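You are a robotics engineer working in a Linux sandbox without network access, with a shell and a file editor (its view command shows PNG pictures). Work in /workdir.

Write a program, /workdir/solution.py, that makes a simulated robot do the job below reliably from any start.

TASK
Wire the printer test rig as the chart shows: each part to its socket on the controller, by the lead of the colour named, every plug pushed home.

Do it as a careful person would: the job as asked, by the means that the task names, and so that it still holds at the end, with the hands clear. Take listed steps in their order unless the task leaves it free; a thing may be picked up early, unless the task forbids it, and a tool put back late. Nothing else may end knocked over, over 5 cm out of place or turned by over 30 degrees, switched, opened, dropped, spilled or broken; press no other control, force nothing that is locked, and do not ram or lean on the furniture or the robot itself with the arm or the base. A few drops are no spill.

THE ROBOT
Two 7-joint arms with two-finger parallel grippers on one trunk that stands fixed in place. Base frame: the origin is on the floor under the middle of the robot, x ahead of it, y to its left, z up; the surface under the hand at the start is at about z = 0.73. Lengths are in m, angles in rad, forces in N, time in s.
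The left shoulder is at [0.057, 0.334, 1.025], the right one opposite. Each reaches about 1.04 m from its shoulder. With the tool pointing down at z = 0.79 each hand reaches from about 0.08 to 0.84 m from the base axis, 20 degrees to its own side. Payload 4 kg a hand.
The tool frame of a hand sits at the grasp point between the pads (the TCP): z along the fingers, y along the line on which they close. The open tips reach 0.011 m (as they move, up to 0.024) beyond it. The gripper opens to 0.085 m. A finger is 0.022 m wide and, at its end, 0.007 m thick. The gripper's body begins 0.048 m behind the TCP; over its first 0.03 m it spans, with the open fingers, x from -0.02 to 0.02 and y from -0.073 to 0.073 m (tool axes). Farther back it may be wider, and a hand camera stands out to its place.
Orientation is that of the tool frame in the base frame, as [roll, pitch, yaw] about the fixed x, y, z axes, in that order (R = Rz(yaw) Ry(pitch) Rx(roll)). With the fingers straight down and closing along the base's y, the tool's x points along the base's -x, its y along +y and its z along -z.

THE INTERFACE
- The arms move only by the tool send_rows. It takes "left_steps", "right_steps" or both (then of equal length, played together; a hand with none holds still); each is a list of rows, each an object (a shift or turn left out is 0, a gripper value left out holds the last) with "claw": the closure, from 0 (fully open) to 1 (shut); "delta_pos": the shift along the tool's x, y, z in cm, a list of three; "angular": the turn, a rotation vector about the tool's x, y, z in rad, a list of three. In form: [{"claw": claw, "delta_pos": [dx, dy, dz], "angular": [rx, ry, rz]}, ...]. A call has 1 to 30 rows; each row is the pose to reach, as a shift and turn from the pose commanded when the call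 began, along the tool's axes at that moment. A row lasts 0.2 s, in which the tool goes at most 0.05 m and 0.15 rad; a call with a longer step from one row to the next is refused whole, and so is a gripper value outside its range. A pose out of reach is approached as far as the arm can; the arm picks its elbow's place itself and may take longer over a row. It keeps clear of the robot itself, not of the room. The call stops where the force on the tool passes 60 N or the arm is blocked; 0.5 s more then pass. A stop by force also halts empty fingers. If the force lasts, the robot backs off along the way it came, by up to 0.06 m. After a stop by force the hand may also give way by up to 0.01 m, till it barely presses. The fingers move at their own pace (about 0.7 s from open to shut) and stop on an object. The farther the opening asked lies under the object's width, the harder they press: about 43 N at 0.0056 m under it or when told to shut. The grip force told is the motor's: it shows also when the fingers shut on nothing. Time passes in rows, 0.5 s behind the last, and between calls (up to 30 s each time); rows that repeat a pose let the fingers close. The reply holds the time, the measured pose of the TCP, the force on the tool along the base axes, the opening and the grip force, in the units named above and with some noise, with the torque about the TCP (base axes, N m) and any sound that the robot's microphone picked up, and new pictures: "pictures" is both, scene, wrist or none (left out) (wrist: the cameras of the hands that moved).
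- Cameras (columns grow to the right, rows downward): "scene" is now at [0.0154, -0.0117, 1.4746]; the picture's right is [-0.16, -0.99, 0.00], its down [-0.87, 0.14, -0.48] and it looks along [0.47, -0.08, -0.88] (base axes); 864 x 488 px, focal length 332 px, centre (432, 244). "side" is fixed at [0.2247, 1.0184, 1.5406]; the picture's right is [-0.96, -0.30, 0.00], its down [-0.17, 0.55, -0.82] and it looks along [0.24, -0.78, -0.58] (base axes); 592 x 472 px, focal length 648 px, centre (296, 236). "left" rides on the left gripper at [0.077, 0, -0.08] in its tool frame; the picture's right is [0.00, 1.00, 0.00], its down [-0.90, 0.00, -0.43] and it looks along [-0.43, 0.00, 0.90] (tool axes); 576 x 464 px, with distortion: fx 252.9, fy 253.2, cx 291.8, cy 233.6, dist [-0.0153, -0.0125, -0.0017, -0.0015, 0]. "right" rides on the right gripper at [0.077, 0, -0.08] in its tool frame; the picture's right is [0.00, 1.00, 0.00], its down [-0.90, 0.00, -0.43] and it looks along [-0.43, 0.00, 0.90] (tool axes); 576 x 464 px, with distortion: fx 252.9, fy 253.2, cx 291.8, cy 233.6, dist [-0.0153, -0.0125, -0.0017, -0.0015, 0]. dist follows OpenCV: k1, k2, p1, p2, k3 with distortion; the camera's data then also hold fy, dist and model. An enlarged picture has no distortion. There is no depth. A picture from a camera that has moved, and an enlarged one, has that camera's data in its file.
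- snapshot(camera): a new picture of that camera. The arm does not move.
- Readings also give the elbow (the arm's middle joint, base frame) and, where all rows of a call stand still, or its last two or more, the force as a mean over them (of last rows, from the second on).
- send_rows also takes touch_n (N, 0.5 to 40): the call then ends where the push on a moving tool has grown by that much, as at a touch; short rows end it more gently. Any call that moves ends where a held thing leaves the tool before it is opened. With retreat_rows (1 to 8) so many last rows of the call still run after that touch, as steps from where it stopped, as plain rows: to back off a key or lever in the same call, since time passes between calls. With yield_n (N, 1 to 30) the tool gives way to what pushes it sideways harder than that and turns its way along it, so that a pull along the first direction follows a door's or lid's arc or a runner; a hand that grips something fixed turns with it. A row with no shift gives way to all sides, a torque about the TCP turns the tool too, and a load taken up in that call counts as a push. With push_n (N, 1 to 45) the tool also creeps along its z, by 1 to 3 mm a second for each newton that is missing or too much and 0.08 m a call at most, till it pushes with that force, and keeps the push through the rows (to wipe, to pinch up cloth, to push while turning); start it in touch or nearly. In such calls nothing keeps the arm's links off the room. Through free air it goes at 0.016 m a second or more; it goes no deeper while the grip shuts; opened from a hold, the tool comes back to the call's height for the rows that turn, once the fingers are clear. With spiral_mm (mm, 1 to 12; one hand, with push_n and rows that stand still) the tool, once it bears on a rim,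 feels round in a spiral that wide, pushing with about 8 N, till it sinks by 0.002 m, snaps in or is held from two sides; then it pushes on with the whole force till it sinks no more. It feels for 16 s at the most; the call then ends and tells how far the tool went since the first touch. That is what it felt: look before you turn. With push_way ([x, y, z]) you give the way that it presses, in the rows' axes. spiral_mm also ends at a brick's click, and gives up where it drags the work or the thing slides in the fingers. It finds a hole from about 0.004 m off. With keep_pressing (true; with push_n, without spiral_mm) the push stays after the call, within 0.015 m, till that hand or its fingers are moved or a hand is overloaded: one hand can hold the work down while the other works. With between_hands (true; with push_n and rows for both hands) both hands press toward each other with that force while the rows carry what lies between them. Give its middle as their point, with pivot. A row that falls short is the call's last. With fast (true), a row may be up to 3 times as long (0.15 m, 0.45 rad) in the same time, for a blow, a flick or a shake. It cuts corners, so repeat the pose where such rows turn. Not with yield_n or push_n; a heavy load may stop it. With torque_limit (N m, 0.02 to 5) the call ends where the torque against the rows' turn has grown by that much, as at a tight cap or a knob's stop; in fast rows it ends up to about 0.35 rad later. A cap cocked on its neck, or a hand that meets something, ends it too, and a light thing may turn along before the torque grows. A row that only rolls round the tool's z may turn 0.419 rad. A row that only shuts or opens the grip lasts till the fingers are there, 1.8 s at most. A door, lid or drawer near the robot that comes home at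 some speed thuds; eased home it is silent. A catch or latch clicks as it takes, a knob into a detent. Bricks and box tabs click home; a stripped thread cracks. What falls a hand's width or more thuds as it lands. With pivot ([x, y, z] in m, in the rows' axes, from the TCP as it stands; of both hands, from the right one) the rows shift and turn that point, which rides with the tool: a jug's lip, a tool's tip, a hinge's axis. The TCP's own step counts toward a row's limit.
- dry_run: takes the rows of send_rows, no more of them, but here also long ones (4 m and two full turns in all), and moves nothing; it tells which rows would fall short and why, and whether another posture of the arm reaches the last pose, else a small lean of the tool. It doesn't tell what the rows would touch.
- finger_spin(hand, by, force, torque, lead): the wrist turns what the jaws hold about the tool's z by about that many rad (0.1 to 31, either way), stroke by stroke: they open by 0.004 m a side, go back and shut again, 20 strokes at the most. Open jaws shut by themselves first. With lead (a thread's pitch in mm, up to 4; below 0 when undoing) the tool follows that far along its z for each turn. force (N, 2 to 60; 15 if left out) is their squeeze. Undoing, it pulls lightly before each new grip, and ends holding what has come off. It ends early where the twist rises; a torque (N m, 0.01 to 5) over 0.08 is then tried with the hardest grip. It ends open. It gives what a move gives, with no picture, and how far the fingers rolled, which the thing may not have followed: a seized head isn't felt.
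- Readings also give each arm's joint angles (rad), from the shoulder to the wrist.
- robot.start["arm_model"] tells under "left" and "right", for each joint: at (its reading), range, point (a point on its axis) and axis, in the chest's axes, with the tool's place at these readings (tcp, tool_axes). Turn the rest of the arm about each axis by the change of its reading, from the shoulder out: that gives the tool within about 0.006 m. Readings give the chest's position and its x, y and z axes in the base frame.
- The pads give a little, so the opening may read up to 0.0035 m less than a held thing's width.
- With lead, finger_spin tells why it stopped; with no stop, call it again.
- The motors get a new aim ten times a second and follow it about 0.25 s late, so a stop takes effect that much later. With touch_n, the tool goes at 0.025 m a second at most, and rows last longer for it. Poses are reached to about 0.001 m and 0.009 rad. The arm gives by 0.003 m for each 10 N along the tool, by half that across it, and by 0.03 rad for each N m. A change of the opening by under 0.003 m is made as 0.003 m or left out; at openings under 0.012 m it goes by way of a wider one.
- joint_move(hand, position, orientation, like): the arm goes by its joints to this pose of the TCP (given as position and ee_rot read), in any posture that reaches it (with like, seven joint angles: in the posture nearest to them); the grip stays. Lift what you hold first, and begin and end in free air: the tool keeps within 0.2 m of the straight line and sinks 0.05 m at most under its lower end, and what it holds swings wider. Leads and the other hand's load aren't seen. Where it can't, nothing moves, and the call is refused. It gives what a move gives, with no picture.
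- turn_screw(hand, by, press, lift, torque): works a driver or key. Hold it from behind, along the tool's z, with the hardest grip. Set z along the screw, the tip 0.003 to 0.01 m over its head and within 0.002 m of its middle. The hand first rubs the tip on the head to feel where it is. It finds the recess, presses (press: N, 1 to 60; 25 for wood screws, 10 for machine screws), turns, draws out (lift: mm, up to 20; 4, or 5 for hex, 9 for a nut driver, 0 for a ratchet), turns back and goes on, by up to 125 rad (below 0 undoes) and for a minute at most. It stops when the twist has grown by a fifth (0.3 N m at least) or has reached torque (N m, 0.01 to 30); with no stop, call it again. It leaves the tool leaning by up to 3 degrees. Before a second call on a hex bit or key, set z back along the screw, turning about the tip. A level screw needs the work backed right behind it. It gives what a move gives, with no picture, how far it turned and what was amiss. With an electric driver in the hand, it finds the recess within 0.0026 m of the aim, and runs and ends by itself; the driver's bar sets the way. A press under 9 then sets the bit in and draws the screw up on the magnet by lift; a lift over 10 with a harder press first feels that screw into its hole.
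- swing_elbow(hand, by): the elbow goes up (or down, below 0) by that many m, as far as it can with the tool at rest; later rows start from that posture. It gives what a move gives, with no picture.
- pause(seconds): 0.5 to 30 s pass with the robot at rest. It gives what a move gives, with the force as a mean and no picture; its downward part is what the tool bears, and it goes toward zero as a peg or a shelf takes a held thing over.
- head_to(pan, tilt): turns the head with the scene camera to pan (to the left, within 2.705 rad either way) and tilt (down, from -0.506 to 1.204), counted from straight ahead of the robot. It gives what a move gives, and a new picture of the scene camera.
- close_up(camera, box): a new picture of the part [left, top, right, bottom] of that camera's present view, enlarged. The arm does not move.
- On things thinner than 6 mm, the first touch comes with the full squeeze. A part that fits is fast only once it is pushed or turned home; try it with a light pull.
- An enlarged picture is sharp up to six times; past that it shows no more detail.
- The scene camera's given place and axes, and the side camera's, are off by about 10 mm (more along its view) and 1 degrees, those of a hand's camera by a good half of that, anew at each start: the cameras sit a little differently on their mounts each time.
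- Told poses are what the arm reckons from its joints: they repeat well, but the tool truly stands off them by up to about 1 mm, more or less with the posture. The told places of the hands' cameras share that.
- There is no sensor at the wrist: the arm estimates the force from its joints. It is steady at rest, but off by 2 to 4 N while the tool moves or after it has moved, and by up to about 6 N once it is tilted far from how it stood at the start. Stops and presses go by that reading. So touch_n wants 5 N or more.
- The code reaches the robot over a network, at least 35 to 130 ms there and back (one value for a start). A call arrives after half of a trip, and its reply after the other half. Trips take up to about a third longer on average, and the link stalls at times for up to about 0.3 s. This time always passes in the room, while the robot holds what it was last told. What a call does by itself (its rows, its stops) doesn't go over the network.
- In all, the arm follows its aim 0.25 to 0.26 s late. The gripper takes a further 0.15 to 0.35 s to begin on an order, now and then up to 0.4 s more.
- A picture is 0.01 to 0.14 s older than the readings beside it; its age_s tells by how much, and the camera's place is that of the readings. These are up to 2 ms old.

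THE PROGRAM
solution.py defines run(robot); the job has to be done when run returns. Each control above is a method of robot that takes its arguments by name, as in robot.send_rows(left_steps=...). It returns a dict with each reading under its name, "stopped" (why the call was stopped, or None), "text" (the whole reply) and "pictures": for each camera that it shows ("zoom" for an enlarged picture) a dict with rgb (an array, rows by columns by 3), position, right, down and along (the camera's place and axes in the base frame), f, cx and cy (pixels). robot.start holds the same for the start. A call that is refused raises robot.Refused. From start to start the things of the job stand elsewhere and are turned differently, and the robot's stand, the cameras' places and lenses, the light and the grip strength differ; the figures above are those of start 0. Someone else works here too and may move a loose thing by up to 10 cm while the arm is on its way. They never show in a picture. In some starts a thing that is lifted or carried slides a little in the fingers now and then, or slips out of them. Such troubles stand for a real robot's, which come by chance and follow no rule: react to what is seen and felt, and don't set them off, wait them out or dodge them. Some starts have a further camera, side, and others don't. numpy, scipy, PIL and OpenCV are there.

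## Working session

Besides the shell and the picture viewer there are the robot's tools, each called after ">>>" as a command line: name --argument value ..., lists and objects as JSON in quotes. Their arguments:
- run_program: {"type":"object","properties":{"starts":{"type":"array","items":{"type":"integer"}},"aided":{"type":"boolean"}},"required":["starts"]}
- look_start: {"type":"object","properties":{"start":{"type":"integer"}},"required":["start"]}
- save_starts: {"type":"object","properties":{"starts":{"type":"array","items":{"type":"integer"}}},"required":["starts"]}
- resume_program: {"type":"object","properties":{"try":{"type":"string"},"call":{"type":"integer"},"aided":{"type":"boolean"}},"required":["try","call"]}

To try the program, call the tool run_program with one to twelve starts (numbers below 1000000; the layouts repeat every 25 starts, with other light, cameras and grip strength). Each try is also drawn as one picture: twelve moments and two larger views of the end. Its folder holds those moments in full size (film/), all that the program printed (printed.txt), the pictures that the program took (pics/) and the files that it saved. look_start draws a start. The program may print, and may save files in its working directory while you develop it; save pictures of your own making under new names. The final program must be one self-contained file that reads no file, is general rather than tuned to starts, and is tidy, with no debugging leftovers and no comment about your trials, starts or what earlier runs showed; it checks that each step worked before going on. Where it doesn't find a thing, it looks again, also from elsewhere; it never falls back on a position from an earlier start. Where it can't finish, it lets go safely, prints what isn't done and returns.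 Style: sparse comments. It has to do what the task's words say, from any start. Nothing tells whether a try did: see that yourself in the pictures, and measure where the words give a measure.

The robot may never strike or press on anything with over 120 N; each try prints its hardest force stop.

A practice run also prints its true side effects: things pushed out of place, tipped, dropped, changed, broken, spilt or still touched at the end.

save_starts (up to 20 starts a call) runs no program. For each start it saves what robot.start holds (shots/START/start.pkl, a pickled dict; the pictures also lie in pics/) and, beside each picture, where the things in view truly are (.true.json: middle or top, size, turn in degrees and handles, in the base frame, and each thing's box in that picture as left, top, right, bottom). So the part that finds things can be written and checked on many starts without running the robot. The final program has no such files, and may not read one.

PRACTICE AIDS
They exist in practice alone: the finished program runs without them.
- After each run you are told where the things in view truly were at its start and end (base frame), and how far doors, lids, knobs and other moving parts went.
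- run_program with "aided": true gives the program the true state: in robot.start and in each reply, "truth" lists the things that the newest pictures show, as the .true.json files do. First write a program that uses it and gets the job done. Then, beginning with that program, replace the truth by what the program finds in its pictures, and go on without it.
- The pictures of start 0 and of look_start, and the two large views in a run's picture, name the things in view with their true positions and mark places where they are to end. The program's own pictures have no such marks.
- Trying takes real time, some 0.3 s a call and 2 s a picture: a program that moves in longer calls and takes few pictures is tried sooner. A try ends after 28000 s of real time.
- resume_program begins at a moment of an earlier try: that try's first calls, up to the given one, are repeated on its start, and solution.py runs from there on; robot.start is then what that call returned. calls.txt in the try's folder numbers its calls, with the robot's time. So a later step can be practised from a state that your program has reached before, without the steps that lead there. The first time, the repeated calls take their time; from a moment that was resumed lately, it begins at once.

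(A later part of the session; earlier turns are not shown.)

```bash
cd /workdir && cat src/p5_bench.py src/p6_hand.py
```

```text
# ---------------------------------------------------------------- looking round

class Bench:
    """Knows where the rig is, and takes the arms to and from the table in front of it."""

    def __init__(self, robot):
        self.robot = robot
        self.arms = [Arm(robot, side) for side in ('left', 'right')]
        self.rig = self.rig_as_seen = self.scene = None
        self.seated = set()

    def waypoint(self, arm, pose):
        x, y, _ = self.rig.local(0.8 * pose.position + 0.2 * arm.home.position)
        return pose._replace(position=self.rig.world([min(x, -0.05), y, 0.19]))

    def route(self, arm, pose):
        at_home = np.linalg.norm(arm.position - arm.home.position) < 0.03
        return [self.waypoint(arm, pose), pose] if at_home else [pose]

    def park(self, arm):
        if np.linalg.norm(arm.position - arm.home.position) < 0.03:
            return
        if arm.opening < 0.022:
            arm.grip(0.028)
        level = arm.pose._replace(roll=0.0)
        lifted = level._replace(position=np.r_[arm.position[:2], max(arm.position[2], TABLE + 0.1)])
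        arm.move(lifted, self.waypoint(arm, level), arm.home)
        if np.linalg.norm(arm.position - arm.home.position) > 0.02 or np.abs(arm.joints - PARK_JOINTS).max() > 0.5:
            arm.take_home_posture()

    def attitudes(self, point, headings, leans):
        """Ways to have a hand at a point of the rig frame, as (arm, pose), the nearer arm first."""
        place = self.rig.world(point)
        nearest = sorted(self.arms, key=lambda arm: np.linalg.norm(arm.shoulder - place))
        return [(arm, arm.unwound(Pose(place, self.rig.heading + heading, lean)))
                for lean, arm, heading in itertools.product(leans, nearest, headings)]

    def approach(self, arm, first, *rest):
        """Brings the hand to the first pose, provided that it can go on through the rest."""
        if not arm.reaches([*self.route(arm, first), *rest]):
            return False
        for other in self.arms:
            if other is not arm:
                self.park(other)
        level = np.r_[arm.position[:2], max(arm.position[2], TABLE + 0.12)]
        arm.go(arm.pose._replace(position=level), *self.route(arm, first), opening=0.05)
        return True

    def hover(self, point, leans, height):
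        for arm, pose in self.attitudes(point, [0.0], leans):
            if self.approach(arm, withdrawn(pose, height)):
                return arm
        raise Trouble('no arm reaches a place on the table')

    def find_rig(self):
        for pan, tilt in ((0, 0.9), (0, 0.7), (0.5, 0.9), (-0.5, 0.9), (0, 1.1)):
            self.scene = View(self.robot.head_to(pan=pan, tilt=tilt)['pictures']['scene'])
            ahead = self.scene.cast(self.scene.centre, TABLE)
            rig = spot_rig(View(enlarged(self.robot, 'scene', self.scene, ahead + box_corners((-0.3, 0.35), (-0.6, 0.6), [0]))))
            if rig is not None:
                around = rig.world(1.5 * CONTROLLER)
                self.rig_as_seen, _ = fit_controller(View(enlarged(self.robot, 'scene', self.scene, around)), rig, 0.01)
                self.rig = rig
                return
        raise Trouble('the rig was not found')

    def view_sockets(self, arm, point, swings, leans, whole=False):
        """A hand camera's picture of the sockets from the first of these hand attitudes that is in reach."""
        for swing, lean in itertools.product(swings, leans):
            pose = arm.unwound(Pose(self.rig.world(point), self.rig.heading + arm.sign * swing, lean))
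            if arm.reaches(self.route(arm, pose)):
                arm.go(*self.route(arm, pose), opening=0.085)
                middle = self.rig.local(pose.position + 0.04 * direction(pose.heading))[1]
                half = 0.4 if whole else 0.11
                return [(arm, arm.look(self.rig.world(box_corners([0], (middle - half, middle + half), (0.01, 0.05)))))]
        return []

    def survey(self):
        """Measures the rig's place, and how the hand cameras sit, from pictures of the sockets."""
        views = []
        for arm in self.arms:
            side = np.sign(self.rig.local(arm.home.position)[1])
            first = self.view_sockets(arm, [-0.06, 0.1 * side, 0.14], [0, 0.3], [0.15, 0.3, 0, 0.45, -0.15], whole=True)
            if first and not views:
                self.rig = snap_to_sockets(first[0][1], self.rig)
            views += first
            leans = [0, 0.15, 0.3, -0.15, 0.45]
            views += self.view_sockets(arm, [-0.05, 0.1 * side, 0.11], [0.7], leans)
            views += self.view_sockets(arm, [-0.05, 0.1 * side, 0.11], [-0.7, -0.35, -0.15], leans)
            views += self.view_sockets(arm, [-0.05, 0.18 * side, 0.085], [0, 0.3], [0.35, 0.2, 0, -0.15])
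            views += self.view_sockets(arm, [-0.045, 0.27 * side, 0.09], [0, 0.3], leans)
            self.park(arm)
        for _ in range(3):
            self.rig, gaps = adjust(self.rig, self.arms, views)
            print(len(views), len(gaps), np.percentile(gaps * 1000, [50, 90, 100]).round(2), self.rig.origin.round(4), round(self.rig.heading, 4))  # DBG
        if np.sum(gaps < 0.0015) < 12:
            raise Trouble('the sockets were not found')

    def overview(self):
        for arm in self.arms:
            self.park(arm)
        rig = self.rig_as_seen
        tiles = [View(enlarged(self.robot, 'scene', self.scene, rig.world(box_corners((-0.36, 0), ys, [0]))))
                 for ys in ((-0.56, 0.01), (-0.01, 0.56))]
        return TableMap(tiles, rig, (-0.38, 0), (-0.58, 0.58), self.seated)

    def map_around(self, arm, point, half):
        """The table round a point of the rig frame, by the hand camera."""
        view = arm.look(self.rig.world(point + box_corners((-half, half), (-half, half), [0])))
        x, y, _ = point
        return view, TableMap([view], self.rig, (x - half, min(x + half, 0)), (y - half, y + half), self.seated)



# ---------------------------------------------------------------- handling plugs

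Grip = namedtuple('Grip', 'arm heading lean reversed')
Hold = namedtuple('Hold', 'grip plug table offset partner')

SPAN = 0.25
CARRY_HEIGHT = 0.062
STAND_OFF = 0.04
LOW_TIPS, HIGH_TIPS = 0.002, 0.0055
LEANS = (0.0, 0.1, -0.1, 0.2, -0.2, 0.3, -0.3, 0.4, -0.45, 0.5, -0.6, -0.8)
SOCKET_LEANS = [lean for lean in LEANS if lean >= -0.3]
TWISTS = (0.0, 0.2, -0.2, 0.38, -0.38, np.pi)
HAND_BULGES = np.array([[-0.045, 0, -0.135], [0.1, 0, -0.08], [0, 0.06, -0.06], [0, -0.06, -0.06]])
ROCKING = (0.05, 0.1, 0.15, 0.1, 0.05, 0.0, -0.05, -0.1, -0.05, 0.0)


def grasp_offset(lean, tips=LOW_TIPS):
    """From the middle of a plug lying flat to the TCP, in axes along the hand's heading."""
    height = tips + FINGER_REACH * np.cos(lean) + 0.011 * abs(np.sin(lean))
    back = 0.002 + (height - 0.009) * np.tan(lean) + 0.03 * np.clip(-lean, 0, 0.3)
    return np.array([-back, 0, height - HALF_BODY[2]])


def span(points, partner):
    """How far apart the cable's ends are with a plug at these points, facing the rig."""
    return np.linalg.norm((points - partner.position + 0.021 * (direction(partner.heading) - direction(0)))[..., :2], axis=-1)


def is_seated(plug):
    return plug.position[2] > 0.02


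class Handler(Bench):
    """Moves one plug at a time, to a free spot or into its socket. Points and plugs are in the rig frame."""

    sighted = None

    def hand_at(self, grip, point, offset, turn=0.0):
        """The hand's pose for a plug at `point`, turned by `turn` since it was gripped."""
        heading = grip.heading + turn
        return Pose(self.rig.world(point) + turned(heading) @ offset, heading, grip.lean)

    def turn_to_rig(self, grip):
        return wrap(self.rig.heading - grip.heading + np.pi * grip.reversed)

    def flight(self, grip, offset, plug, partner, goal):
        """The way to above the goal: high, so that the cable hangs clear, but not so as to tauten it or roll its other plug."""
        poses, turn = [], self.turn_to_rig(grip)
        for share in np.linspace(0, 1, 6):
            point = plug.position + share * (np.asarray(goal) - plug.position)
            point[0] = min(point[0], -0.075) if share else point[0]
            across = span(point, partner)
            height = min(np.sqrt(max(SPAN ** 2 - across ** 2, 0)), 0.18 if is_seated(partner) else min(across, 0.13))
            points = [[*point[:2], z] for z in np.linspace(max(height, CARRY_HEIGHT), CARRY_HEIGHT, 8)]
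            points += [[x, point[1], CARRY_HEIGHT] for x in np.arange(point[0], -STAND_OFF, 0.01) if share]
            choices = [self.hand_at(grip, p, offset, share * turn) for p in points]
            poses.append(next((p for p in choices if np.linalg.norm(grip.arm.wrist(p)) < WRIST_REACH - 0.01), choices[-1]))
        return poses + [self.hand_at(grip, [min(goal[0], -STAND_OFF), goal[1], CARRY_HEIGHT], offset, turn)]

    def strain(self, grip, points, margin=0.0):
        """How awkward it is, in moves, to have a plug on the table at these points in this grip."""
        arm, pose = grip.arm, self.hand_at(grip, points, grasp_offset(grip.lean))
        stretch = np.max([np.linalg.norm(arm.wrist(p), axis=-1) for p in (pose, withdrawn(pose, 0.085), raised(pose, 0.055))], 0)
        cramp = np.abs(grip.heading - arm.middle_heading(pose))
        cost = 8 * np.maximum(stretch - 0.68, 0) + np.maximum(cramp - 2.7, 0) + 0.05 * stretch + max(grip.lean, -1.5 * grip.lean) / 3
        return np.where((stretch + margin < WRIST_REACH) & (cramp < 3.3), cost, np.inf)

    def overhang(self, grip, points):
        """A cost for how far the hand or its camera would then stand out over the rig."""
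        pose = self.hand_at(grip, points, grasp_offset(grip.lean))
        bulge = np.max(HAND_BULGES @ hand_axes(*pose[1:]).T @ self.rig.axes[:, 0])
        return 60 * np.maximum(self.rig.local(pose.position)[..., 0] + bulge, 0)

    def grips(self, plug):
        """The ways to take this plug, as (cost, grip)."""
        found = []
        for twist in TWISTS:
            for arm, pose in self.attitudes(plug.position, [plug.heading + twist], LEANS):
                grip = Grip(arm, pose.heading, pose.lean, twist > 1)
                found.append((self.strain(grip, plug.position) + self.overhang(grip, plug.position) + min(abs(twist), 0.6), grip))
        return [pair for pair in found if np.isfinite(pair[0])]

    def way_to(self, goal, grip, offset, plug, partner):
        end = self.hand_at(grip, goal + [0.01 * (goal[2] > 0.02), 0, 0], offset, self.turn_to_rig(grip))
        return self.flight(grip, offset, plug, partner, goal) + [end]

    def can_take(self, grip, plug, partner, goal):
        offset = grasp_offset(grip.lean)
        take = self.hand_at(grip, plug.position, offset)
        return grip.arm.reaches([*self.route(grip.arm, withdrawn(take, 0.085)), take, *self.way_to(goal, grip, offset, plug, partner)])

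    def can_bring(self, hold, goal):
        return hold.grip.arm.reaches(self.way_to(goal, hold.grip, hold.offset, hold.plug, hold.partner))

    def sight(self, grip, plug):
        """Hovers over the plug and makes sure that it still lies where it was seen."""
        arm = grip.arm
        hover = withdrawn(self.hand_at(grip, plug.position, grasp_offset(grip.lean)), 0.085)
        arm.go(*self.route(arm, hover), opening=0.085)
        view, near = self.map_around(arm, plug.position, 0.11)
        table = near.table[tuple(near.index(plug.position).astype(int))]
        guesses = [plug] + [p for p in near.plugs[plug.colour] if apart(p, plug) < 0.03]
        fitted = max((fit_plug(view, self.rig, table, guess) for guess in guesses), key=lambda p: p.score)
        if fitted.score < 0.45 or apart(fitted, plug) > 0.035:
            raise Missing(f'the {plug.colour} plug is not where it was seen')
        if abs(wrap(fitted.heading - plug.heading)) > 0.6:
            self.sighted = fitted
            raise Trouble(f'the {plug.colour} plug points another way')
        return fitted, table, near

    def view_plug(self, arm, point, *also):
        return arm.look(self.rig.world(np.vstack([point + box_corners((-0.032, 0.032), (-0.03, 0.03), [0]), *also])))

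    def matched(self, grip, twist, plug):
        """The grip adjusted to how the plug really lies, as far as the arm can follow."""
        square = grip._replace(heading=grip.heading + wrap(self.rig.heading + plug.heading + twist - grip.heading))
        level = square._replace(lean=grip.lean - plug.pitch * np.cos(twist))
        for choice in (level, square):
            take = self.hand_at(choice, plug.position, grasp_offset(choice.lean))
            if grip.arm.reaches([raised(take, 0.04), take]):
                return choice
        return grip

    def pick(self, grip, plug, partner, insist):
        arm, twist = grip.arm, wrap(grip.heading - self.rig.heading - plug.heading)
        plug, table, near = self.sight(grip, plug)
        arm.go(raised(self.hand_at(grip, plug.position, grasp_offset(grip.lean)), 0.04), opening=0.05, touch_n=10)
        plug = fit_plug(self.view_plug(arm, plug.position), self.rig, table, plug)
        to_plugs, to_cables = near.room_beside(plug)
        print(f'  pick {plug.colour} {plug.position.round(3)} h {plug.heading:.2f} p {plug.pitch:.2f} r {plug.roll:.2f} score {plug.score:.2f} room {to_plugs.round(3)} {to_cables.round(3)} {arm.side} lean {grip.lean} twist {twist:.2f}')  # DBG
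        if plug.score < 0.45:
            raise Trouble(f'the {plug.colour} plug was not made out')
        if not insist and (to_plugs.min() < 0.018 or to_cables.min() < 0.005):
            raise Hemmed(f'there is no room beside the {plug.colour} plug')
        grip = self.matched(grip, twist, plug)
        width = np.ptp(BODY @ plug_axes(self.rig.heading + plug.heading - grip.heading, *plug[3:5])[1]) + 0.002 * abs(twist)
        opening = np.clip(2 * (min(to_plugs.min(), to_cables.min()) - 0.0095), width + 0.007, width + 0.013)
        tips = HIGH_TIPS if to_cables.min() < opening / 2 + 0.008 else LOW_TIPS
        if on_side(plug) and not WIRING[plug.colour][0].round:
            tips = 0.009
        level = plug.position[2] if plug.position[2] > 0.016 else HALF_BODY[2]
        take = self.hand_at(grip, [*plug.position[:2], level], grasp_offset(grip.lean, tips))
        arm.go(raised(take, 0.026), opening=opening, touch_n=10)
        arm.grip(opening)
        if arm.move(take, touch_n=6) and arm.position[2] > take.position[2] + 0.003:
            arm.move(raised(take, 0.04))
            raise Hemmed(f'the fingers met something beside the {plug.colour} plug')
        arm.grip(0.0)
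        self.sighted = None
        return self.confirm_hold(grip, plug, partner, table)

    def confirm_hold(self, grip, plug, partner, table):
        """Measures the plug between the shut fingers. The hold's lean and offset are those with which the plug is level."""
        arm, view = grip.arm, self.view_plug(grip.arm, plug.position)
        roll = np.pi / 2 * (arm.opening < 0.016)
        lowest = -np.min(BODY @ plug_axes(0, plug.pitch, roll)[2])
        height = plug.position[2] if plug.position[2] > 0.016 else lowest
        plug = plug._replace(position=np.r_[plug.position[:2], height], roll=roll,
                             heading=wrap(arm.heading - self.rig.heading + np.pi * grip.reversed))
        mask = plug_mask(view, self.rig, table, plug)
        plug = plug._replace(score=0.0) if mask is None else refine(view, self.rig, mask, plug, [0.01, 0.01, 0, 0.1, 0, 0])
        pitch = -plug.pitch if grip.reversed else plug.pitch
        offset = (arm.position - self.rig.world(plug.position)) @ plug_axes(arm.heading, pitch)
        print(f'  grip open {arm.opening} F {arm.force} offset {(offset * 1000).round(1)} score {plug.score:.2f} dh {wrap(plug.heading + self.rig.heading - arm.heading):.3f}')  # DBG
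        if not 0.011 < arm.opening < 0.0205 or plug.score < 0.35:
            self.let_go(arm)
            raise Trouble(f'the {plug.colour} plug was not gripped')
        return Hold(grip._replace(lean=grip.lean + pitch), plug, table, offset, partner)

    def let_go(self, arm):
        arm.grip(0.028)
        arm.move(raised(arm.pose, 0.05))

    def holding(self, hold, point):
        return self.hand_at(hold.grip, point, hold.offset, self.turn_to_rig(hold.grip))

    def check_hold(self, hold):
        if hold.grip.arm.opening < 0.011:
            raise Trouble(f'the {hold.plug.colour} plug slipped out of the fingers')

    def carry(self, hold, goal):
        arm = hold.grip.arm
        reason = arm.move(*self.flight(hold.grip, hold.offset, hold.plug, hold.partner, goal), touch_n=10)
        print('  carried', reason, arm.force, arm.opening)  # DBG
        self.check_hold(hold)
        if reason:
            self.put_back(hold)
            raise Hemmed(f'the {hold.plug.colour} lead was held up on the way')

    def put_back(self, hold):
        arm = hold.grip.arm
        here = self.rig.local(arm.position)
        way = self.flight(hold.grip, hold.offset, hold.plug, hold.partner, here)[:-1]
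        way = [p._replace(position=np.r_[p.position[:2], min(p.position[2], arm.position[2] + 0.06)]) for p in way[::-1]]
        arm.move(*way, step=0.02)
        self.set_down(arm, self.hand_at(hold.grip, hold.plug.position, hold.offset))

    def set_down(self, arm, pose):
        arm.move(raised(pose, 0.015), step=0.02)
        arm.move(raised(pose, 0.0007), touch_n=5)
        self.let_go(arm)

    def lay(self, hold, spot):
        print('  lay', spot[:2].round(3))  # DBG
        self.carry(hold, spot)
        self.set_down(hold.grip.arm, self.holding(hold, [*spot[:2], HALF_BODY[2 - on_side(hold.plug)]]))

    def line_up(self, hold, socket):
        """Holds the plug before its socket and measures both in one picture. Returns the hole and the hold as seen."""
        arm, stand = hold.grip.arm, np.array([-STAND_OFF, socket.y, socket.z])
        arm.move(self.holding(hold, stand), step=0.015)
        self.check_hold(hold)
        hole = np.array([0, socket.y, socket.z])
        view = self.view_plug(arm, stand + [0.004, 0, 0], hole + 0.015 * UP)
        seen = find_socket(view, self.rig, socket, 0.006)
        if seen is not None:
            hole = self.rig.local(view.cast(view.project(self.rig.world(seen)), TABLE + socket.z))
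        middle = arm.position - turned(arm.heading) @ hold.offset
        mask = lead_mask(view, hold.table, middle, plug_axes(arm.heading), hold.plug.colour)
        if mask is not None:
            place = lambda x: [p @ plug_axes(arm.heading + x[4], x[3], hold.plug.roll).T + middle + turned(arm.heading) @ x[:3] for p in (BODY, BOOT)]
            x, share = fit_outline([(view, mask)], place, np.zeros(5), [0.004, 0.002, 0.0002, 0.01, 0.03], [0.006, 0.004, 0.003, 0.002, 0.002])
            print(f'  line up {socket.name} seen {seen is not None} hole {((hole - [0, socket.y, socket.z]) * 1000).round(1)} slid {(x * 1000).round(1)} share {share:.2f}')  # DBG
            if share > 0.6:
                hold = hold._replace(offset=hold.offset - x[:3])
        return hole, hold

    def press(self, arm, tip, gap, length, rounds=2):
        """Pushes the held plug's tip, `gap` before its hole, in by short steps; eases side loads and rocks it if it sticks.

        Returns whether it snapped home, and how deep it went.
        """
        rest, axes, pivot = arm.force, arm.axes, arm.axes.T @ (tip - arm.position)
        nudge = lambda shift, pitch: arm.nudge(self.rig.axes @ shift, self.rig.axes[:, 1] * pitch, pivot)
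        eased, aim, tilt, rocks, history, snapped = np.zeros(3), 0.0, 0.0, [], [], False
        while True:
            moved = (arm.position + arm.axes @ pivot - tip) @ self.rig.axes
            force = (arm.force - rest) @ self.rig.axes
            depth, load = moved[0] - gap, -force[0]
            history.append((depth, load, aim))
            gone, grown, _ = np.subtract(history[-1], history[-3:][0])
            stuck = load > 40 or (load > 24 and grown < 1.5 and gone < 0.0015) or (load > 16 and depth < length - 0.0065)
            if gone > 0.002:
                rocks = []
            if snapped or (load > 13 and depth < 0.002) or (stuck and not rocks and not rounds) or len(history) > 60:
                break
            if stuck and not rocks:
                rocks, rounds = [aim - np.copysign(1, moved[2]) * r for r in ROCKING], rounds - 1
            step = 0.0 if stuck else 0.002
            aim = rocks.pop(0) if rocks else aim
            pitch = Rotation.from_matrix(arm.axes @ axes.T).as_rotvec() @ self.rig.axes[:, 1]
            turn = np.clip(tilt + aim - pitch, aim - 0.07, aim + 0.03) - tilt
            ease = np.clip(eased + 0.0001 * (force - np.clip(force, -2, 2)) * [0, 1, 1], -0.003, 0.003) - eased
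            snapped = 'snap' in nudge(ease + [step, 0, 0], turn)['text']
            eased, tilt = eased + ease, tilt + turn
        print('  press', snapped, ' '.join(f'{d * 1000:.1f}/{f:.0f}' + (f'/{a:.2f}' if a else '') for d, f, a in history[2:]), force.round(0), (moved * 1000).round(1), (eased * 1000).round(1), round(tilt, 3))  # DBG
        for _ in range(4):
            if load > 3:
                nudge([-min(0.0004 * load, 0.012), 0, 0] - 0.5 * eased, aim - tilt)
                eased, tilt, load = 0.5 * eased, aim, (rest - arm.force) @ self.rig.axes[:, 0]
        return snapped, depth

    def insert(self, hold, socket):
        arm, gap, length = hold.grip.arm, 0.002, tip_length(socket)
        self.carry(hold, seat(socket))
        hole, hold = self.line_up(hold, socket)
        for dy, dz in ((0, 0), (0, 3), (0, -3), (2.5, 0), (-2.5, 0), (0, 6), (0, -6)):
            tip = hole + [-gap, dy / 1000, dz / 1000]
            pose = self.holding(hold, tip - [HALF_BODY[0] + length, 0, 0])
            arm.move(pose, step=0.01)
            arm.move(pose)
            self.check_hold(hold)
            snapped, depth = self.press(arm, self.rig.world(tip) + arm.position - pose.position, gap, length)
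            if snapped or depth > length - 0.006:
                self.seated.add(socket)
                self.let_go(arm)
                self.secure(arm, socket, hold.plug.colour, hold.table, snapped)
                return
            arm.move(arm.pose._replace(position=arm.position - direction(self.rig.heading) * (max(depth, 0) + 0.004)), step=0.005)
            if depth > 0.002:
                break
        arm.move(self.holding(hold, [-STAND_OFF, socket.y, CARRY_HEIGHT]), step=0.02)
        self.put_back(hold)
        raise Trouble(f'the {hold.plug.colour} plug did not go into the {socket.name} socket')

    def secure(self, arm, socket, colour, table, snapped=True):
        """Checks from above that the plug is home; if it stands out, takes it again and pushes."""
        for lean in (0.3, 0.5, 0.1, None):
            gap = gap_at(self.view_plug(arm, seat(socket)), self.rig, table, socket, colour)
            if gap is None:
                self.seated.discard(socket)
                raise Trouble(f'the {colour} plug is not in the {socket.name} socket')
            if gap < (0.0024 if snapped or lean is None else 0.0015):
                return
            if lean is None:
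                break
            middle = seat(socket) - [gap, 0, 0]
            takes = [self.hand_at(Grip(arm, arm.heading, v, False), middle, grasp_offset(v), wrap(self.rig.heading - arm.heading))
                     for v in sorted(SOCKET_LEANS, key=lambda v: abs(v - lean))]
            take = next((pose for pose in takes if arm.reaches([raised(pose, 0.04), pose])), None)
            if take is not None:
                arm.go(raised(take, 0.04), opening=0.028)
                if not arm.move(take, touch_n=8):
                    arm.grip(0.0)
                    tip = middle + [HALF_BODY[0] + tip_length(socket), 0, 0]
                    snapped |= self.press(arm, self.rig.world(tip), -tip[0], tip_length(socket), int(lean != 0.3))[0]
                self.let_go(arm)
        raise Trouble(f'the {colour} plug in the {socket.name} socket is not home')

    def roll_flat(self, hold, spot, way):
        """Stands a plug that is held on its side on one edge, past its balance, and lets it fall flat. False if out of reach."""
        arm, middle = hold.grip.arm, np.array([*spot[:2], 0.0125])
        upright = self.holding(hold, middle)
        tilt = Rotation.from_rotvec(0.8 * way * direction(upright.heading))
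        tilted = upright._replace(position=self.rig.world(middle) + tilt.apply(upright.position - self.rig.world(middle)), roll=0.8 * way)
        if not arm.reaches(self.flight(hold.grip, hold.offset, hold.plug, hold.partner, spot) + [raised(tilted, 0.04), tilted, withdrawn(tilted, 0.04)]):
            return False
        self.carry(hold, spot)
        arm.go(raised(tilted, 0.04), raised(tilted, 0.015), step=0.02)
        arm.move(tilted, touch_n=5)
        arm.grip(0.02)
        arm.move(withdrawn(arm.pose, 0.04), raised(withdrawn(arm.pose, 0.04), 0.04), step=0.01)
        return True

    def tug(self, point, heading, drag):
        """Pinches the cable that runs through a point along a heading, and drags it. False if out of reach."""
        for arm, tips in self.attitudes([*point[:2], 0.001], (heading, heading + np.pi), LEANS):
            low = raised(withdrawn(tips, FINGER_REACH), 0.011 * abs(np.sin(tips.lean)))
            end = low._replace(position=low.position + self.rig.axes @ drag + 0.004 * UP)
            if self.approach(arm, raised(low, 0.06), low, end, raised(end, 0.05)):
                break
        else:
            return False
        arm.go(raised(low, 0.035), opening=0.024, touch_n=10)
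        arm.grip(0.024)
        arm.move(low, touch_n=5)
        arm.grip(0.0)
        held = 0.001 < arm.opening < 0.02
        print('  tug', point.round(3), round(heading, 2), drag.round(3), arm.opening, (arm.position - low.position).round(4))  # DBG
        if held:
            arm.move(raised(low, 0.004), end, touch_n=7)
        self.let_go(arm)
        if not held:
            raise Trouble('a cable was not gripped')
        return True
```

```bash
cd /workdir && cat src/p7_plan.py src/dev.py; cat tmp/build.sh; cat tmp/t19.py tmp/cases.py tmp/t10.py tmp/t7.py tmp/t16.py tmp/t14.py
```

```text
# ---------------------------------------------------------------- the job

SPOTS = grid(np.arange(-0.25, -0.069, 0.02), np.arange(-0.45, 0.451, 0.015), [HALF_BODY[2]]).reshape(-1, 3)
BEND = 0.056

Move = namedtuple('Move', 'cost plug grip goal socket')


def under_arc(colour, points):
    """How deep points lie inside the bow that this lead will make when it is plugged in; 0 outside."""
    left, right = (s.y for s in WIRING[colour])
    half, sag = (left - right) / 2, 0.48 * np.sqrt(CABLE ** 2 - (left - right) ** 2)
    across = np.abs(points[..., 1] - (left + right) / 2) / (half + 0.035)
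    back = np.maximum(-points[..., 0] - 0.034, 0) / (sag + 0.035)
    return np.maximum(1 - (across ** 3 + back ** 3) ** (1 / 3), 0)


def same(plug, other):
    return plug.colour == other.colour and apart(plug, other) < 0.025


class Plan:
    """The cheapest moves, of one plug at a time, that bring a lead to where the cost `final(plan)` is low.

    The places are the lead's left and right plug as they lie, its two sockets, and the spots on the table.
    A table of costs has a row for each place of one plug and a column for each of the other. Costs count in moves.
    """

    def __init__(self, job, colour, final):
        self.job, self.colour, self.ends = job, colour, job.ends(colour)
        self.sockets = dict(enumerate(WIRING[colour], 2))
        self.places = np.vstack([[p.position for p in self.ends], [seat(s) for s in WIRING[colour]], SPOTS])
        self.seated = np.isin(np.arange(len(self.places)), list(self.sockets))
        self.at = [next((n for n, s in self.sockets.items() if np.array_equal(seat(s), p.position)), end)
                   for end, p in enumerate(self.ends)]
        self.grips = [job.grips(p) if self.at[end] == end else [] for end, p in enumerate(self.ends)]

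        roots = self.places - 0.021 * np.array([direction(p.heading) for p in self.ends] + [direction(0)] * (len(self.places) - 2))
        x, y = roots[:, :1], roots[:, 1:2]
        self.length = np.hypot(x - x.T, np.abs(y - y.T) - BEND) + BEND
        sag = 0.48 * np.sqrt(np.maximum(CABLE ** 2 - self.length ** 2, 0))
        self.footprint = (((x + x.T) / 2 - sag - 0.025, np.maximum(x, x.T) + 0.025),
                          (np.minimum(y, y.T) - 0.01, np.maximum(y, y.T) + 0.01))

        disturbance = self.disturbance()
        self.steps = [(disturbance + self.pairing(side * (y - y.T))).astype(np.float32) for side in (1, -1)]
        self.to_go = final(self).astype(np.float32)
        self.idle = self.to_go[tuple(self.at)]
        self.look_ahead()

    def disturbance(self):
        """The cost of putting a plug or its cable among other leads, and of dragging its partner into them."""
        job, table = self.job, self.job.map
        entry = np.r_[np.inf, np.inf, 0, 0, job.crowding(self.colour)][:, None]
        covered = table.count([c for c in job.loose if c != self.colour], *self.footprint) / 900
        snug = np.clip((0.07 - table.read(table.room(self.colour), self.places)) / 0.03, 0, 1) * ~self.seated
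        return entry + ~self.seated[:, None] * covered + 12 * snug * np.maximum(self.length - 0.19, 0)

    def pairing(self, aside):
        """The cost, for the cable's length and spring, of bringing a plug so far out to its own side of its partner."""
        length, springy = self.length, np.abs(aside) < 0.08
        beside_loose = np.where((length < SPAN) & (aside > 0.054), 0, np.inf)
        beside_seated = np.where((length < SPAN) & ~springy, 4 + 5 * np.maximum(length - 0.17, 0), np.inf)
        beside_seated += (aside < 0) * (1 if WIRING[self.colour][0].round else 4)
        first_in = np.where((length < SPAN + 0.04) & (aside > 0.02), 0.3 * springy + 5 * np.maximum(length - SPAN, 0), np.inf)
        last_in = np.where(aside == 0, np.inf, 0.2 * (aside < 0))
        return np.where(self.seated[:, None], np.where(self.seated, last_in, first_in), np.where(self.seated, beside_seated, beside_loose))

    def covers(self, plug):
        (x0, x1), (y0, y1), (x, y, _) = *self.footprint, plug.position
        return (x0 < x) & (x < x1) & (y0 - 0.012 < y) & (y < y1 + 0.012)

    def strain(self, grip, margin=0.0):
        """The cost of each place for a plug that is brought there in this grip."""
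        job, facing = self.job, grip._replace(heading=grip.heading + self.job.turn_to_rig(grip))
        cost = job.strain(facing, np.where(self.seated[:, None], self.places * [0.2, 1, 0.2], self.places), margin)
        cost += np.where(self.seated, 0, job.overhang(facing, self.places))
        if grip.reversed or grip.lean < min(SOCKET_LEANS) - 0.03:
            cost[self.seated] = np.inf
        return cost

    def look_ahead(self):
        puts, takes = [], []
        for arm, pose in self.job.attitudes(np.array([-0.1, 0, 0]), [0.0], LEANS):
            grip = Grip(arm, pose.heading, pose.lean, False)
            puts.append(self.strain(grip).astype(np.float32))
            takes.append(np.where(self.seated, np.inf, self.strain(grip, 0.018)).astype(np.float32))
            takes[-1][:2] = [min([1.5] + [cost for cost, g in grips if (g.arm, g.lean, g.reversed) == (arm, pose.lean, False)])
                             for grips in self.grips]
        for _ in range(8):
            for step, to_go in zip(self.steps, (self.to_go, self.to_go.T)):
                after = step + to_go
                for put, take in zip(puts, takes):
                    np.minimum(to_go, 1 + take[:, None] + np.min(put[:, None] + after, 0), out=to_go)

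    def options(self, end, grip, cost=0.0, count=1):
        """The best moves of one plug in a given grip, to places that lie well apart."""
        to_go = self.to_go.T if end else self.to_go
        total = 1 + cost + self.strain(grip) + (self.steps[end] + to_go)[:, self.at[1 - end]]
        while count and np.isfinite(total.min()):
            n, count = int(total.argmin()), count - 1
            yield Move(total[n], self.ends[end], grip, self.places[n], self.sockets.get(n))
            total[np.linalg.norm(self.places - self.places[n], axis=1) < 0.03] = np.inf

    def moves(self):
        moves = [m for end, grips in enumerate(self.grips) for cost, grip in grips for m in self.options(end, grip, cost, 2)]
        hindrance = [0.8 * self.job.is_hemmed(p) + 0.8 * self.job.tries(p) for p in self.ends]
        return sorted((m for m in moves if m.cost < self.idle), key=lambda m: m.cost + hindrance[m.plug is self.ends[1]])


class Job(Handler):
    def __init__(self, robot):
        super().__init__(robot)
        self.map, self.loose, self.order, self.current = None, {}, (), None
        self.taken, self.failed, self.hemmed, self.missing, self.laid, self.tugged = None, [], [], [], [], []

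    def free_sockets(self, colour):
        return [s for s in WIRING[colour] if s not in self.seated]

    def ends(self, colour):
        """The lead's plugs, from its left to its right."""
        plugs = self.loose[colour] + [Plug(colour, seat(s)) for s in WIRING[colour] if s in self.seated]
        facing = sum(direction(p.heading) for p in plugs) if len(self.loose[colour]) == 2 else 0
        return sorted(plugs, key=lambda p: -p.position @ np.cross(UP, facing + direction(0)))

    def loose_plugs(self, colour):
        """The lead's plugs on the map, as far as the hand cameras have not told otherwise."""
        plugs = [p for p in self.map.plugs[colour] if not any(same(p, m) for m in self.missing)][:len(self.free_sockets(colour))]
        return [p._replace(heading=self.sighted.heading) if self.sighted and same(p, self.sighted) else p for p in plugs]

    def pinned_by(self, plug):
        """The plugged-in leads under whose cable this plug is caught."""
        return [c for c in WIRING if c != plug.colour and not self.free_sockets(c)
                and self.map.inside(c, plug.position) > -0.012 and self.map.lies_on(c, plug.colour)]

    def is_hemmed(self, plug):
        return any(same(plug, p) for p in self.hemmed) or bool(self.pinned_by(plug)) or self.map.room_beside(plug)[0].min() < 0.021

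    def tries(self, plug):
        return sum(same(plug, p) for p in self.failed)

    def pulls_back(self, colour, line, pinned=()):
        """Ways to draw the start of this line of cable points away from the rig, as (point, heading, drag)."""
        room = self.map.room(colour)
        for n in range(3, min(len(line) - 2, 17)):
            point, along = line[n], (line[n + 2] - line[n - 2]) / np.linalg.norm(line[n + 2] - line[n - 2])
            if along[0] > 0.3:
                break
            if point[0] < -0.06 and self.map.read(room, point) > 0.022 and all(self.map.inside(c, point) < -0.015 for c in pinned):
                way = along - [0.7, 0, 0]
                drag = way / np.linalg.norm(way) * (min(0.008 * n + 0.04, 0.11) if pinned else 0.05)
                yield from ((point, np.arctan2(along[1], along[0]), drag * share) for share in (1, 0.6))

    def pulls_ahead(self, plug):
        """The way to draw a plug forward by its tip, if there is room for that."""
        track = plug.position + np.array([[0.025], [0.045], [0.065]]) * direction(plug.heading)
        if track[:, 0].max() < -0.06 and self.map.read(self.map.room(plug.colour), track).min() > 0.021:
            yield track[0], plug.heading, track[2] - track[0]

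    def tug_once(self, pulls):
        for point, heading, drag in pulls:
            if all(np.linalg.norm(point - earlier) > 0.012 for earlier in self.tugged):
                self.tugged.append(point)
                if self.tug(point, heading, drag):
                    return True
                self.tugged.pop()
        return False

    def loosen(self, plug):
        """Drags a plug clear of what hems it in, or else the plug beside it. Returns False if there is no place to pinch."""
        beside = [p for plugs in self.loose.values() for p in plugs if 0 < apart(p, plug) < 0.05]
        return any(self.tug_once(self.pulls_back(p.colour, self.map.trace(p), self.pinned_by(p))) or self.tug_once(self.pulls_ahead(p))
                   for p in [plug] + beside)

    def crowding(self, colour):
        """A cost for each spot, for what lies on or near it and for having been tried for this lead before."""
        table = self.map
        cables = table.foreign(colour) | ~table.seen
        bows = table.beneath(c for c in WIRING if c != colour and len(self.free_sockets(c)) < 2)
        plugs = table.bodies(p for c, plugs in self.loose.items() if c != colour for p in plugs)
        cost = sum(0.3 * (np.linalg.norm(SPOTS - spot, axis=1) < 0.025) for c, spot in self.laid if c == colour)
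        for cells, back, ahead, side, price in ((cables, 24, 28, 24, 2), (cables, 60, 36, 34, 0.15), (bows, 28, 28, 24, 8),
                                                (bows, 50, 38, 36, 0.5), (plugs, 40, 36, 32, 4), (plugs, 90, 45, 46, 0.2)):
            hit = cv2.dilate(cells.astype(np.float32), np.ones((back + ahead + 1, 2 * side + 1)), anchor=(side, back))
            cost = cost + price * table.read(hit, SPOTS)
        return cost

    def follow(self, plan):
        """Makes the plan's first move, or frees the plug for it. Returns False if there is none."""
        partner = lambda plug: plan.ends[plug is plan.ends[0]]
        move = next((m for m in plan.moves()[:25] if self.can_take(m.grip, m.plug, partner(m.plug), m.goal)), None)
        if move is None:
            return False
        plug = self.taken = move.plug
        print(f'{plug.colour}: from {plug.position[:2].round(3)} to {move.socket.name if move.socket else move.goal[:2].round(3)} cost {move.cost:.2f} call {self.robot.n} order {"".join(c[0] for c in self.order)}')  # DBG
        hemmed, tries = self.is_hemmed(plug), self.tries(plug)
        if (tries % 2 == 0 if hemmed else tries % 3 == 2) and self.loosen(plug):
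            self.failed.append(plug)
        else:
            hold = self.pick(move.grip, plug, partner(plug), insist=hemmed)
            self.deliver(hold, plan.options(plug is plan.ends[1], hold.grip, count=8))
            self.failed, self.hemmed = ([p for p in plugs if not same(p, plug)] for plugs in (self.failed, self.hemmed))
        self.missing = []
        return True

    def deliver(self, hold, moves):
        """Makes the first of these moves that suits the way in which the plug has come to be held."""
        colour = hold.plug.colour
        for move in moves:
            if on_side(hold.plug) and not WIRING[colour][0].round:
                ways = (1, -1) if len(self.laid) % 2 else (-1, 1)
                if move.socket or not any(self.roll_flat(hold, move.goal, way) for way in ways):
                    continue
            elif not self.can_bring(hold, move.goal):
                continue
            elif move.socket:
                return self.insert(hold, move.socket)
            else:
                self.lay(hold, move.goal)
            return self.laid.append((colour, move.goal))
        self.let_go(hold.grip.arm)
        raise Trouble(f'no place was in reach for the {colour} plug')

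    def choose_order(self):
        """The order of the leads in which the fewest plugs are covered, or passed over, by an earlier lead."""
        covered, clash = {}, {}
        for first, then in itertools.permutations(self.loose, 2):
            covered[first, then] = np.array([under_arc(first, p.position) > 0.05 for p in self.loose[then]], bool)
            ys = [p.position[1] for p in self.loose[first]] + [s.y for s in WIRING[first]]
            passed = sum(min(ys) < p.position[1] < max(ys) for p in self.loose[then])
            tangled = self.map.traps(then, first) or (covered[first, then].any() and self.map.traps(first, then))
            clash[first, then] = passed * (0.5 if np.ptp(ys) > 2 * SPAN else 0.1) + 2 * tangled

        def cost(order):
            parked = sum(np.any([covered[c, then] for c in order[:n]], 0).sum() for n, then in enumerate(order))
            begun = sum(n * (c == self.current or len(self.free_sockets(c)) == 1) for n, c in enumerate(order))
            return parked + sum(clash[pair] for pair in itertools.combinations(order, 2)) + 100 * begun

        return min(itertools.permutations(self.loose), key=cost)

    def shunt(self, colour):
        """Moves a lead off those that it lies on, and away from where those due before it will lie."""
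        if len(self.loose[colour]) < 2 or sum(c == colour for c, _ in self.laid) > 5:
            return False
        beneath = [self.map.cells[self.map.leads[c]][:, 1] for c in self.loose if c != colour and self.map.traps(colour, c)]
        earlier = self.order[:self.order.index(colour)]

        def final(plan):
            places, cost = plan.places, np.where(plan.seated, np.inf, 0)
            for n, other in enumerate(earlier):
                depth = under_arc(other, places)
                cost += (1.2 if n else 6) * (depth > 0.05) + 0.3 * (depth > 0) + 2 * (self.map.inside(other, places) > -0.005)
            left, right = (cost + np.linalg.norm(places - p.position, axis=1) for p in plan.ends)
            total = left[:, None] + right + sum(2 * plan.covers(p) for other in earlier for p in self.loose[other])
            for ys in beneath:
                short = [4.0 * (side * places[:, 1] < np.max(side * ys) + 0.015) for side in (1, -1)]
                total += np.minimum(*(s[:, None] + s for s in short))
            return total

        return self.follow(Plan(self, colour, final))

    def make_room(self, colour):
        """Moves one plug of a lead that lies on this one, or where this one will lie."""
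        covered = [c for c in self.order[1:] if any(under_arc(colour, p.position) > 0.05 for p in self.loose[c])
                   and not self.map.traps(colour, c)]
        upper = [c for c in self.order[1:] if any(c != lower and self.map.traps(c, lower) for lower in [colour] + covered)]
        return any(self.shunt(c) for c in upper + covered)

    def advance(self, colour):
        self.current = colour
        return self.follow(Plan(self, colour, lambda plan: np.where(np.outer(plan.seated, plan.seated), 0, np.inf)))

    def search(self, colour):
        """Looks for a missing plug with the hand cameras, and failing that draws it out by its cable."""
        lines = [self.map.trace(plug) for plug in self.ends(colour)]
        places = [line[-1] for line in lines] + [np.array([-0.08, y, HALF_BODY[2]]) for y in (0.3, 0.1, -0.1, -0.3)]
        for n, place in enumerate(places):
            arm = self.hover([min(place[0], -0.06), place[1], 0.03], LEANS, 0.12)
            for plug in self.map_around(arm, place, 0.13)[1].plugs[colour]:
                if not any(same(plug, p) for p in self.loose[colour]):
                    self.loose[colour] = [*self.loose[colour], plug][:len(self.free_sockets(colour))]
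            self.park(arm)
            if len(self.ends(colour)) == 2:
                return True
            if n < len(lines) and self.tug_once(self.pulls_back(colour, lines[n][::-1])):
                return False
        raise Trouble(f'a {colour} plug was not found')

    def inspect(self, colours):
        """Looks at each plug that these leads have in a socket, and pushes it home if it is not."""
        plugged = [(s, c) for c in colours for s in WIRING[c] if s in self.seated]
        for socket, colour in sorted(plugged, key=lambda pair: pair[0].y):
            arm = self.hover(seat(socket) + [-0.01, 0, 0.02], SOCKET_LEANS, 0.055)
            self.secure(arm, socket, colour, self.map_around(arm, np.array([-0.06, socket.y, 0]), 0.06)[1].usual)

    def step(self):
        self.map, self.taken = self.overview(), None
        for colour in WIRING:
            if sum(p.score > 0.6 for p in self.map.plugs[colour]) > len(self.free_sockets(colour)):
                self.inspect([colour])
        self.loose = {c: self.loose_plugs(c) for c in WIRING if self.free_sockets(c)}
        print('ends', {c: [(*p.position[:2].round(3).tolist(), round(float(p.heading), 1)) for p in e] for c, e in self.loose.items()})  # DBG
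        self.order = self.choose_order()
        colour = self.order[0]
        if len(self.ends(colour)) < 2 and not self.search(colour):
            return
        if not (self.make_room(colour) or self.advance(colour)):
            raise Trouble(f'no move was found for the {colour} lead')

    def note(self, trouble):
        if self.taken is None:
            return
        if isinstance(trouble, Hemmed) and not self.is_hemmed(self.taken):
            self.hemmed.append(self.taken)
        else:
            self.failed.append(self.taken)
        if isinstance(trouble, Missing):
            self.missing.append(self.taken)

    def wire(self):
        for arm in self.arms:
            arm.take_home_posture()
        self.find_rig()
        self.survey()
        troubles = 0
        for _ in range(44):
            try:
                if len(self.seated) == len(SOCKETS):
                    self.inspect(WIRING)
                    break
                self.step()
            except Trouble as trouble:
                troubles += 1
                self.note(trouble)
                print('TROUBLE', trouble, 'call', self.robot.n)
                if troubles > 7:
                    break
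        self.overview()
        print('seated', len(self.seated), 'troubles', troubles, 'moves', _)


def run(robot):
    Job(robot).wire()

# ---- development harness
import pickle as _pk, traceback as _tb
class _Proxy:
    def __init__(s, r):
        s._r = r; s.start = r.start; s.Refused = r.Refused; s.n = 0
        s._f = open('log.pkl', 'wb'); s._put('start', {}, r.start)
    def _put(s, name, kw, d):
        e = dict(d) if isinstance(d, dict) else d
        if isinstance(e, dict) and e.get('pictures'):
            e['pictures'] = {k: {a: b for a, b in v.items() if a != 'rgb'} for k, v in e['pictures'].items()}
        _pk.dump((name, kw, e), s._f); s._f.flush()
    def __getattr__(s, name):
        def call(**kw):
            s.n += 1
            try:
                d = getattr(s._r, name)(**kw)
            except s.Refused as x:
                s._put(name, kw, 'REFUSED ' + str(x)); print('#', s.n, name, 'REFUSED', x); raise
            s._put(name, kw, d)
            if name not in ('close_up', 'dry_run'):
                t = [l for l in d['text'].split('\n') if not l.startswith(('left_', 'right_', 'chest', 'head', 'time_s', 'left joints', 'right joints'))]
                if t: print('   #', s.n, name, ' | '.join(t)[:300])
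            return d
        return call
_run = run
def run(robot):
    global PROXY
    PROXY = _Proxy(robot)
    import sys
    out = sys.stdout; sys.stdout = open('out.txt', 'w', buffering=1)
    try:
        _run(PROXY)
    except Exception:
        print(_tb.format_exc())
    finally:
        sys.stdout.close(); sys.stdout = out
    print(open('out.txt').read().strip().split('\n')[-1][:200])
#!/bin/bash
# build.sh extra... : library parts + extra + harness -> solution.py ; library alone -> tmp/lib.py
cd /workdir; cat src/p[0-9]*.py > tmp/lib.py; cat tmp/lib.py "$@" src/dev.py > solution.py
import sys; sys.path.insert(0,'/workdir/tmp')
from cases import *
from t10 import picks
ims=[];names=[]
for j,i,v,table,s,c in gaps('19_3'):
    if i in (391,676,548,668):
        ims+=[v.rgb,lead_mask(v,table,j.rig.world(seat(s)-[.003,0,0]),plug_axes(j.rig.heading),c)]; names+=[i,str(table.round())]
for j,i,plug,v0,v1,table,near in picks('19_4'):
    if i in (139,272,380,401):
        p=plug._replace(position=j.rig.local(v1.cast(v1.project(j.rig.world(plug.position+[0.015*(i in (139,380)),0,0])),0.737)))
        m=plug_mask(v1,j.rig,table,p); ims+=[v1.rgb,m if m is not None else 0*v1.rgb]; names+=[i,str(table.round())]
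        print(i,table.round(),[v1.rgb[y,x].tolist() for x,y in ((295,230),(295,100),(150,100),(400,200),(295,50))])
sheet(ims,ncol=6,w=300,names=names)
# collects (view, table, true-ish plug pose) cases from runs for mask tests
import sys,re,pickle; sys.path.insert(0,'/workdir/tmp')
from t7 import *
def gaps(run):
    r,j=setup(run); L=r.L; P=pics(L); table=None; call=0
    lines=open(rundir(run)+'/out.txt').read().split('\n'); out=[]
    hand=[(i,c,p) for i,c,p in P if c!='scene' and i>42]
    for k,(i,c,p) in enumerate(hand):
        v=View(p,j.arms[c=='right'].mount); e=next(L[m][2] for m in range(i,0,-1) if L[m][0]=='send_rows')
        tcp=j.rig.local(e[c+'_position'])
        if p['f']<800 or e[c+'_opening']<0.022 or tcp[0]<-0.06 or tcp[2]<0.08: continue
        mid=j.rig.local(v.cast(np.array([288,232]),0.76)); s=min(SOCKETS,key=lambda s:abs(s.y-mid[1]))
        if abs(mid[0]+0.013)>0.012 or abs(mid[1]-s.y)>0.008: continue
        if k+1<len(hand) and hand[k+1][0]==i+1: continue
        if hand[k-1][0]==i-1: table=np.median(restored(hand[k-1][2]['rgb']).reshape(-1,3),0)
        else:
            q=hand[k-4][2]; table=np.median(restored(q['rgb'][100:300,190:390]).reshape(-1,3),0)
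        yield j,i,v,table,s,[c for c in WIRING if s in WIRING[c]][0]
import sys,re; sys.path.insert(0,'/workdir/tmp')
from t7 import *
def picks(run):
    r,j=setup(run); L=r.L; P=pics(L); call=None
    for line in open(rundir(run)+'/out.txt'):
        m=re.search(r': from .* call (\d+)',line)
        if m: call=int(m[1])
        m=re.match(r'  pick (\w+) \[\s*(\S+)\s+([^\s\]]+)[^\]]*\] h (\S+) (.*) score (\S+)',line)
        if m:
            (i0,c,p0),(i1,_,p1)=[q for q in P if q[0]>call and q[1]!='scene'][:2]
            arm=j.arms[c=='right']
            plug=Plug(m[1],np.array([float(m[2]),float(m[3]),0.007]),float(m[4]),0.0,0.0,float(m[6]))
            v0,v1=View(p0,arm.mount),View(p1,arm.mount); x,y,_=plug.position
            near=TableMap([v0],j.rig,(x-0.11,min(x+0.11,0)),(y-0.11,y+0.11),())
            yield j,i1,plug,v0,v1,near.table[tuple(near.index(plug.position).astype(int))],near
def free(views,rig,table,plug,z=0.007,roll=0.0):
    sights=[(v,lead_mask(v,table,rig.world(plug.position),plug_axes(rig.heading+plug.heading),plug.colour)) for v in views]
    sights=[s for s in sights if s[1] is not None]
    place=lambda x:[rig.world(p@Rotation.from_euler('ZYX',x[3:]).as_matrix().T+x[:3]) for p in (BODY,BOOT)]
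    x,share=fit_outline(sights,place,[*plug.position[:2],z,plug.heading,0,roll],[0.02,0.01,0.02,0.4,0.5,0.6],[0.008,0.008,0.006,0.006,0.004,0.004,0.003,0.003,0.002,0.002,0.002])
    return x,share,place(x)
if __name__=='__main__':
  ims=[];names=[]
  for run in sys.argv[1:]:
    for j,i,plug,v0,v1,table,near in picks(run):
        a=max((free([v1],j.rig,table,plug,roll=r) for r in (0,1.57)),key=lambda f:f[1]); b=max((free([v0,v1],j.rig,table,plug,roll=r) for r in (0,1.57)),key=lambda f:f[1])
        f=lambda q:f'z {q[0][2]*1000:5.1f} p {q[0][4]:5.2f} r {q[0][5]:5.2f} s {q[1]:.2f}'
        print(run,i,plug.colour[:3],plug.score,'|',f(a),'|',f(b))
        if plug.score<0.87:
            im=v1.rgb.copy()
            for part in b[2]: cv2.polylines(im,[cv2.convexHull(v1.project(part).astype(np.int32))],True,(255,255,255),1)
            ims.append(im); names.append(f'{run} {i}')
  sheet(ims,ncol=5,w=360,names=names)
import sys,time; sys.path.insert(0,'/workdir/tmp')
from rl import *; from lib import *
import lib
def setup(run):
    r=Replay(run); j=Job(r)
    lib.print=lambda *a,**k:None
    for a in j.arms: a.take_home_posture()
    j.find_rig(); j.survey(); del lib.print
    return r,j
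if __name__=='__main__':
  for run in sys.argv[1:]:
    r,j=setup(run); m=j.overview(); L=r.L
    ims=[]
    for i,c,p in pics(L):
        if c in('left','right') and L[i-2][0]=='send_rows' and 'claw' in L[i-2][1][c+'_steps'][0] and 'angular' in L[i-1][1].get(c+'_steps',[{}])[0] and i>45:
            arm=j.arms[c=='right']; v=View(p,arm.mount); y=j.rig.local(L[i-1][2][c+'_position'])[1]
            s=min(SOCKETS,key=lambda s:abs(s.y-y)); col=[k for k in WIRING if s in WIRING[k]][0]
            lib.white_of=lambda v: np.median(balanced_cast,0)
            hov=[q for k,cc,q in pics(L) if cc==c and k<i][-4]
            balanced_cast=restored(hov['rgb']).reshape(-1,3)
            g=gap_at(v,j.rig,s,col); print(run,s.name,g and np.round(np.array(g)*[1000,1000,1],2)); ims.append(v.rgb)
    if len(ims)>5: sheet(ims,ncol=6,w=300)
import sys; sys.path.insert(0,'/workdir/tmp')
from t7 import *
import re
def holds(run):
    r,j=setup(run); L=r.L; P={i:(c,p) for i,c,p in pics(L)}
    txt=open(rundir(run)+'/out.txt').read()
    for blk in re.split(r'\n(?=\w+: from)',txt)[1:]:
        m=re.search(r'line up (.*?) seen',blk)
        if not m: continue
        col=blk.split(':')[0]; call=int(re.search(r'call (\d+)',blk).group(1))
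        off=np.array(re.search(r'offset \[(.*?)\]',blk).group(1).split(),float)/1000
        idx=[i for i in P if i>call and P[i][0]!='scene'][:4]
        side=P[idx[0]][0]; arm=j.arms[side=='right']
        out=[]
        for i in idx[2:]:
            k=max(k for k in range(i) if L[k][0]=='send_rows'); e=L[k][2]
            out.append((View(P[i][1],arm.mount),np.array(e[side+'_position']),Rotation.from_euler('xyz',e[side+'_ee_rot']).as_matrix()))
        table=np.median(restored(P[idx[0]][1]['rgb']).reshape(-1,3),0)
        yield j,col,m.group(1),call,off,out,table,blk
if __name__=='__main__':
  for run in sys.argv[1:]:
    for j,col,name,call,off,out,table,blk in holds(run):
        res=[]
        for view,pos,axes in out:
            y=axes[:,1]; h=np.arctan2(-y[0],y[1]); lean=np.arcsin(axes[:,2]@direction(h))
            if not res: lean0=lean
            A=plug_axes(h,lean0-lean); middle=pos-A@off
            mask=lead_mask(view,table,middle,A,col)
            if mask is None: res.append((np.zeros(5),0)); continue
            place=lambda x:[p@(A@plug_axes(x[4],x[3])).T+middle+A@x[:3] for p in (BODY,BOOT)]
            res.append(fit_outline([(view,mask)],place,np.zeros(5),[0.01,0.002,0.01,0.5,0.03],[0.006,0.005,0.004,0.003,0.003,0.002,0.002,0.002,0.0015]))
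        (a,sa),(b,sb)=res
        f=lambda x:' '.join(f'{v*1000:5.1f}' for v in x[:3])+f' {x[3]:5.2f}'
        print(run,col[0],name[-6:].ljust(6),f'{lean0:4.1f}','|',f(a),f'{sa:.2f}','|',f(b-a),f'{sb:.2f}','tipz',round(1000*((b-a)[2]-0.026*(b-a)[3]),1),'miss',blk.count('press False'))
import sys; sys.path.insert(0,'/workdir/tmp')
from t10 import *
for run in sys.argv[1:]:
    out=[]
    for j,i,plug,v0,v1,table,near in picks(run):
        a=fit_plug(v0,j.rig,table,plug); b=fit_plug(v1,j.rig,table,a)
        m=max([p.score for p in near.plugs[plug.colour] if np.linalg.norm(p.position-plug.position)<0.02]+[0])
        out.append(f"{plug.colour[0]}{m*100:.0f}/{a.score*100:.0f}/{b.score*100:.0f}"+(f'(p{b.pitch:.1f} r{b.roll:.1f})' if b.pitch or b.roll else ''))
    print(run,' '.join(out))
```

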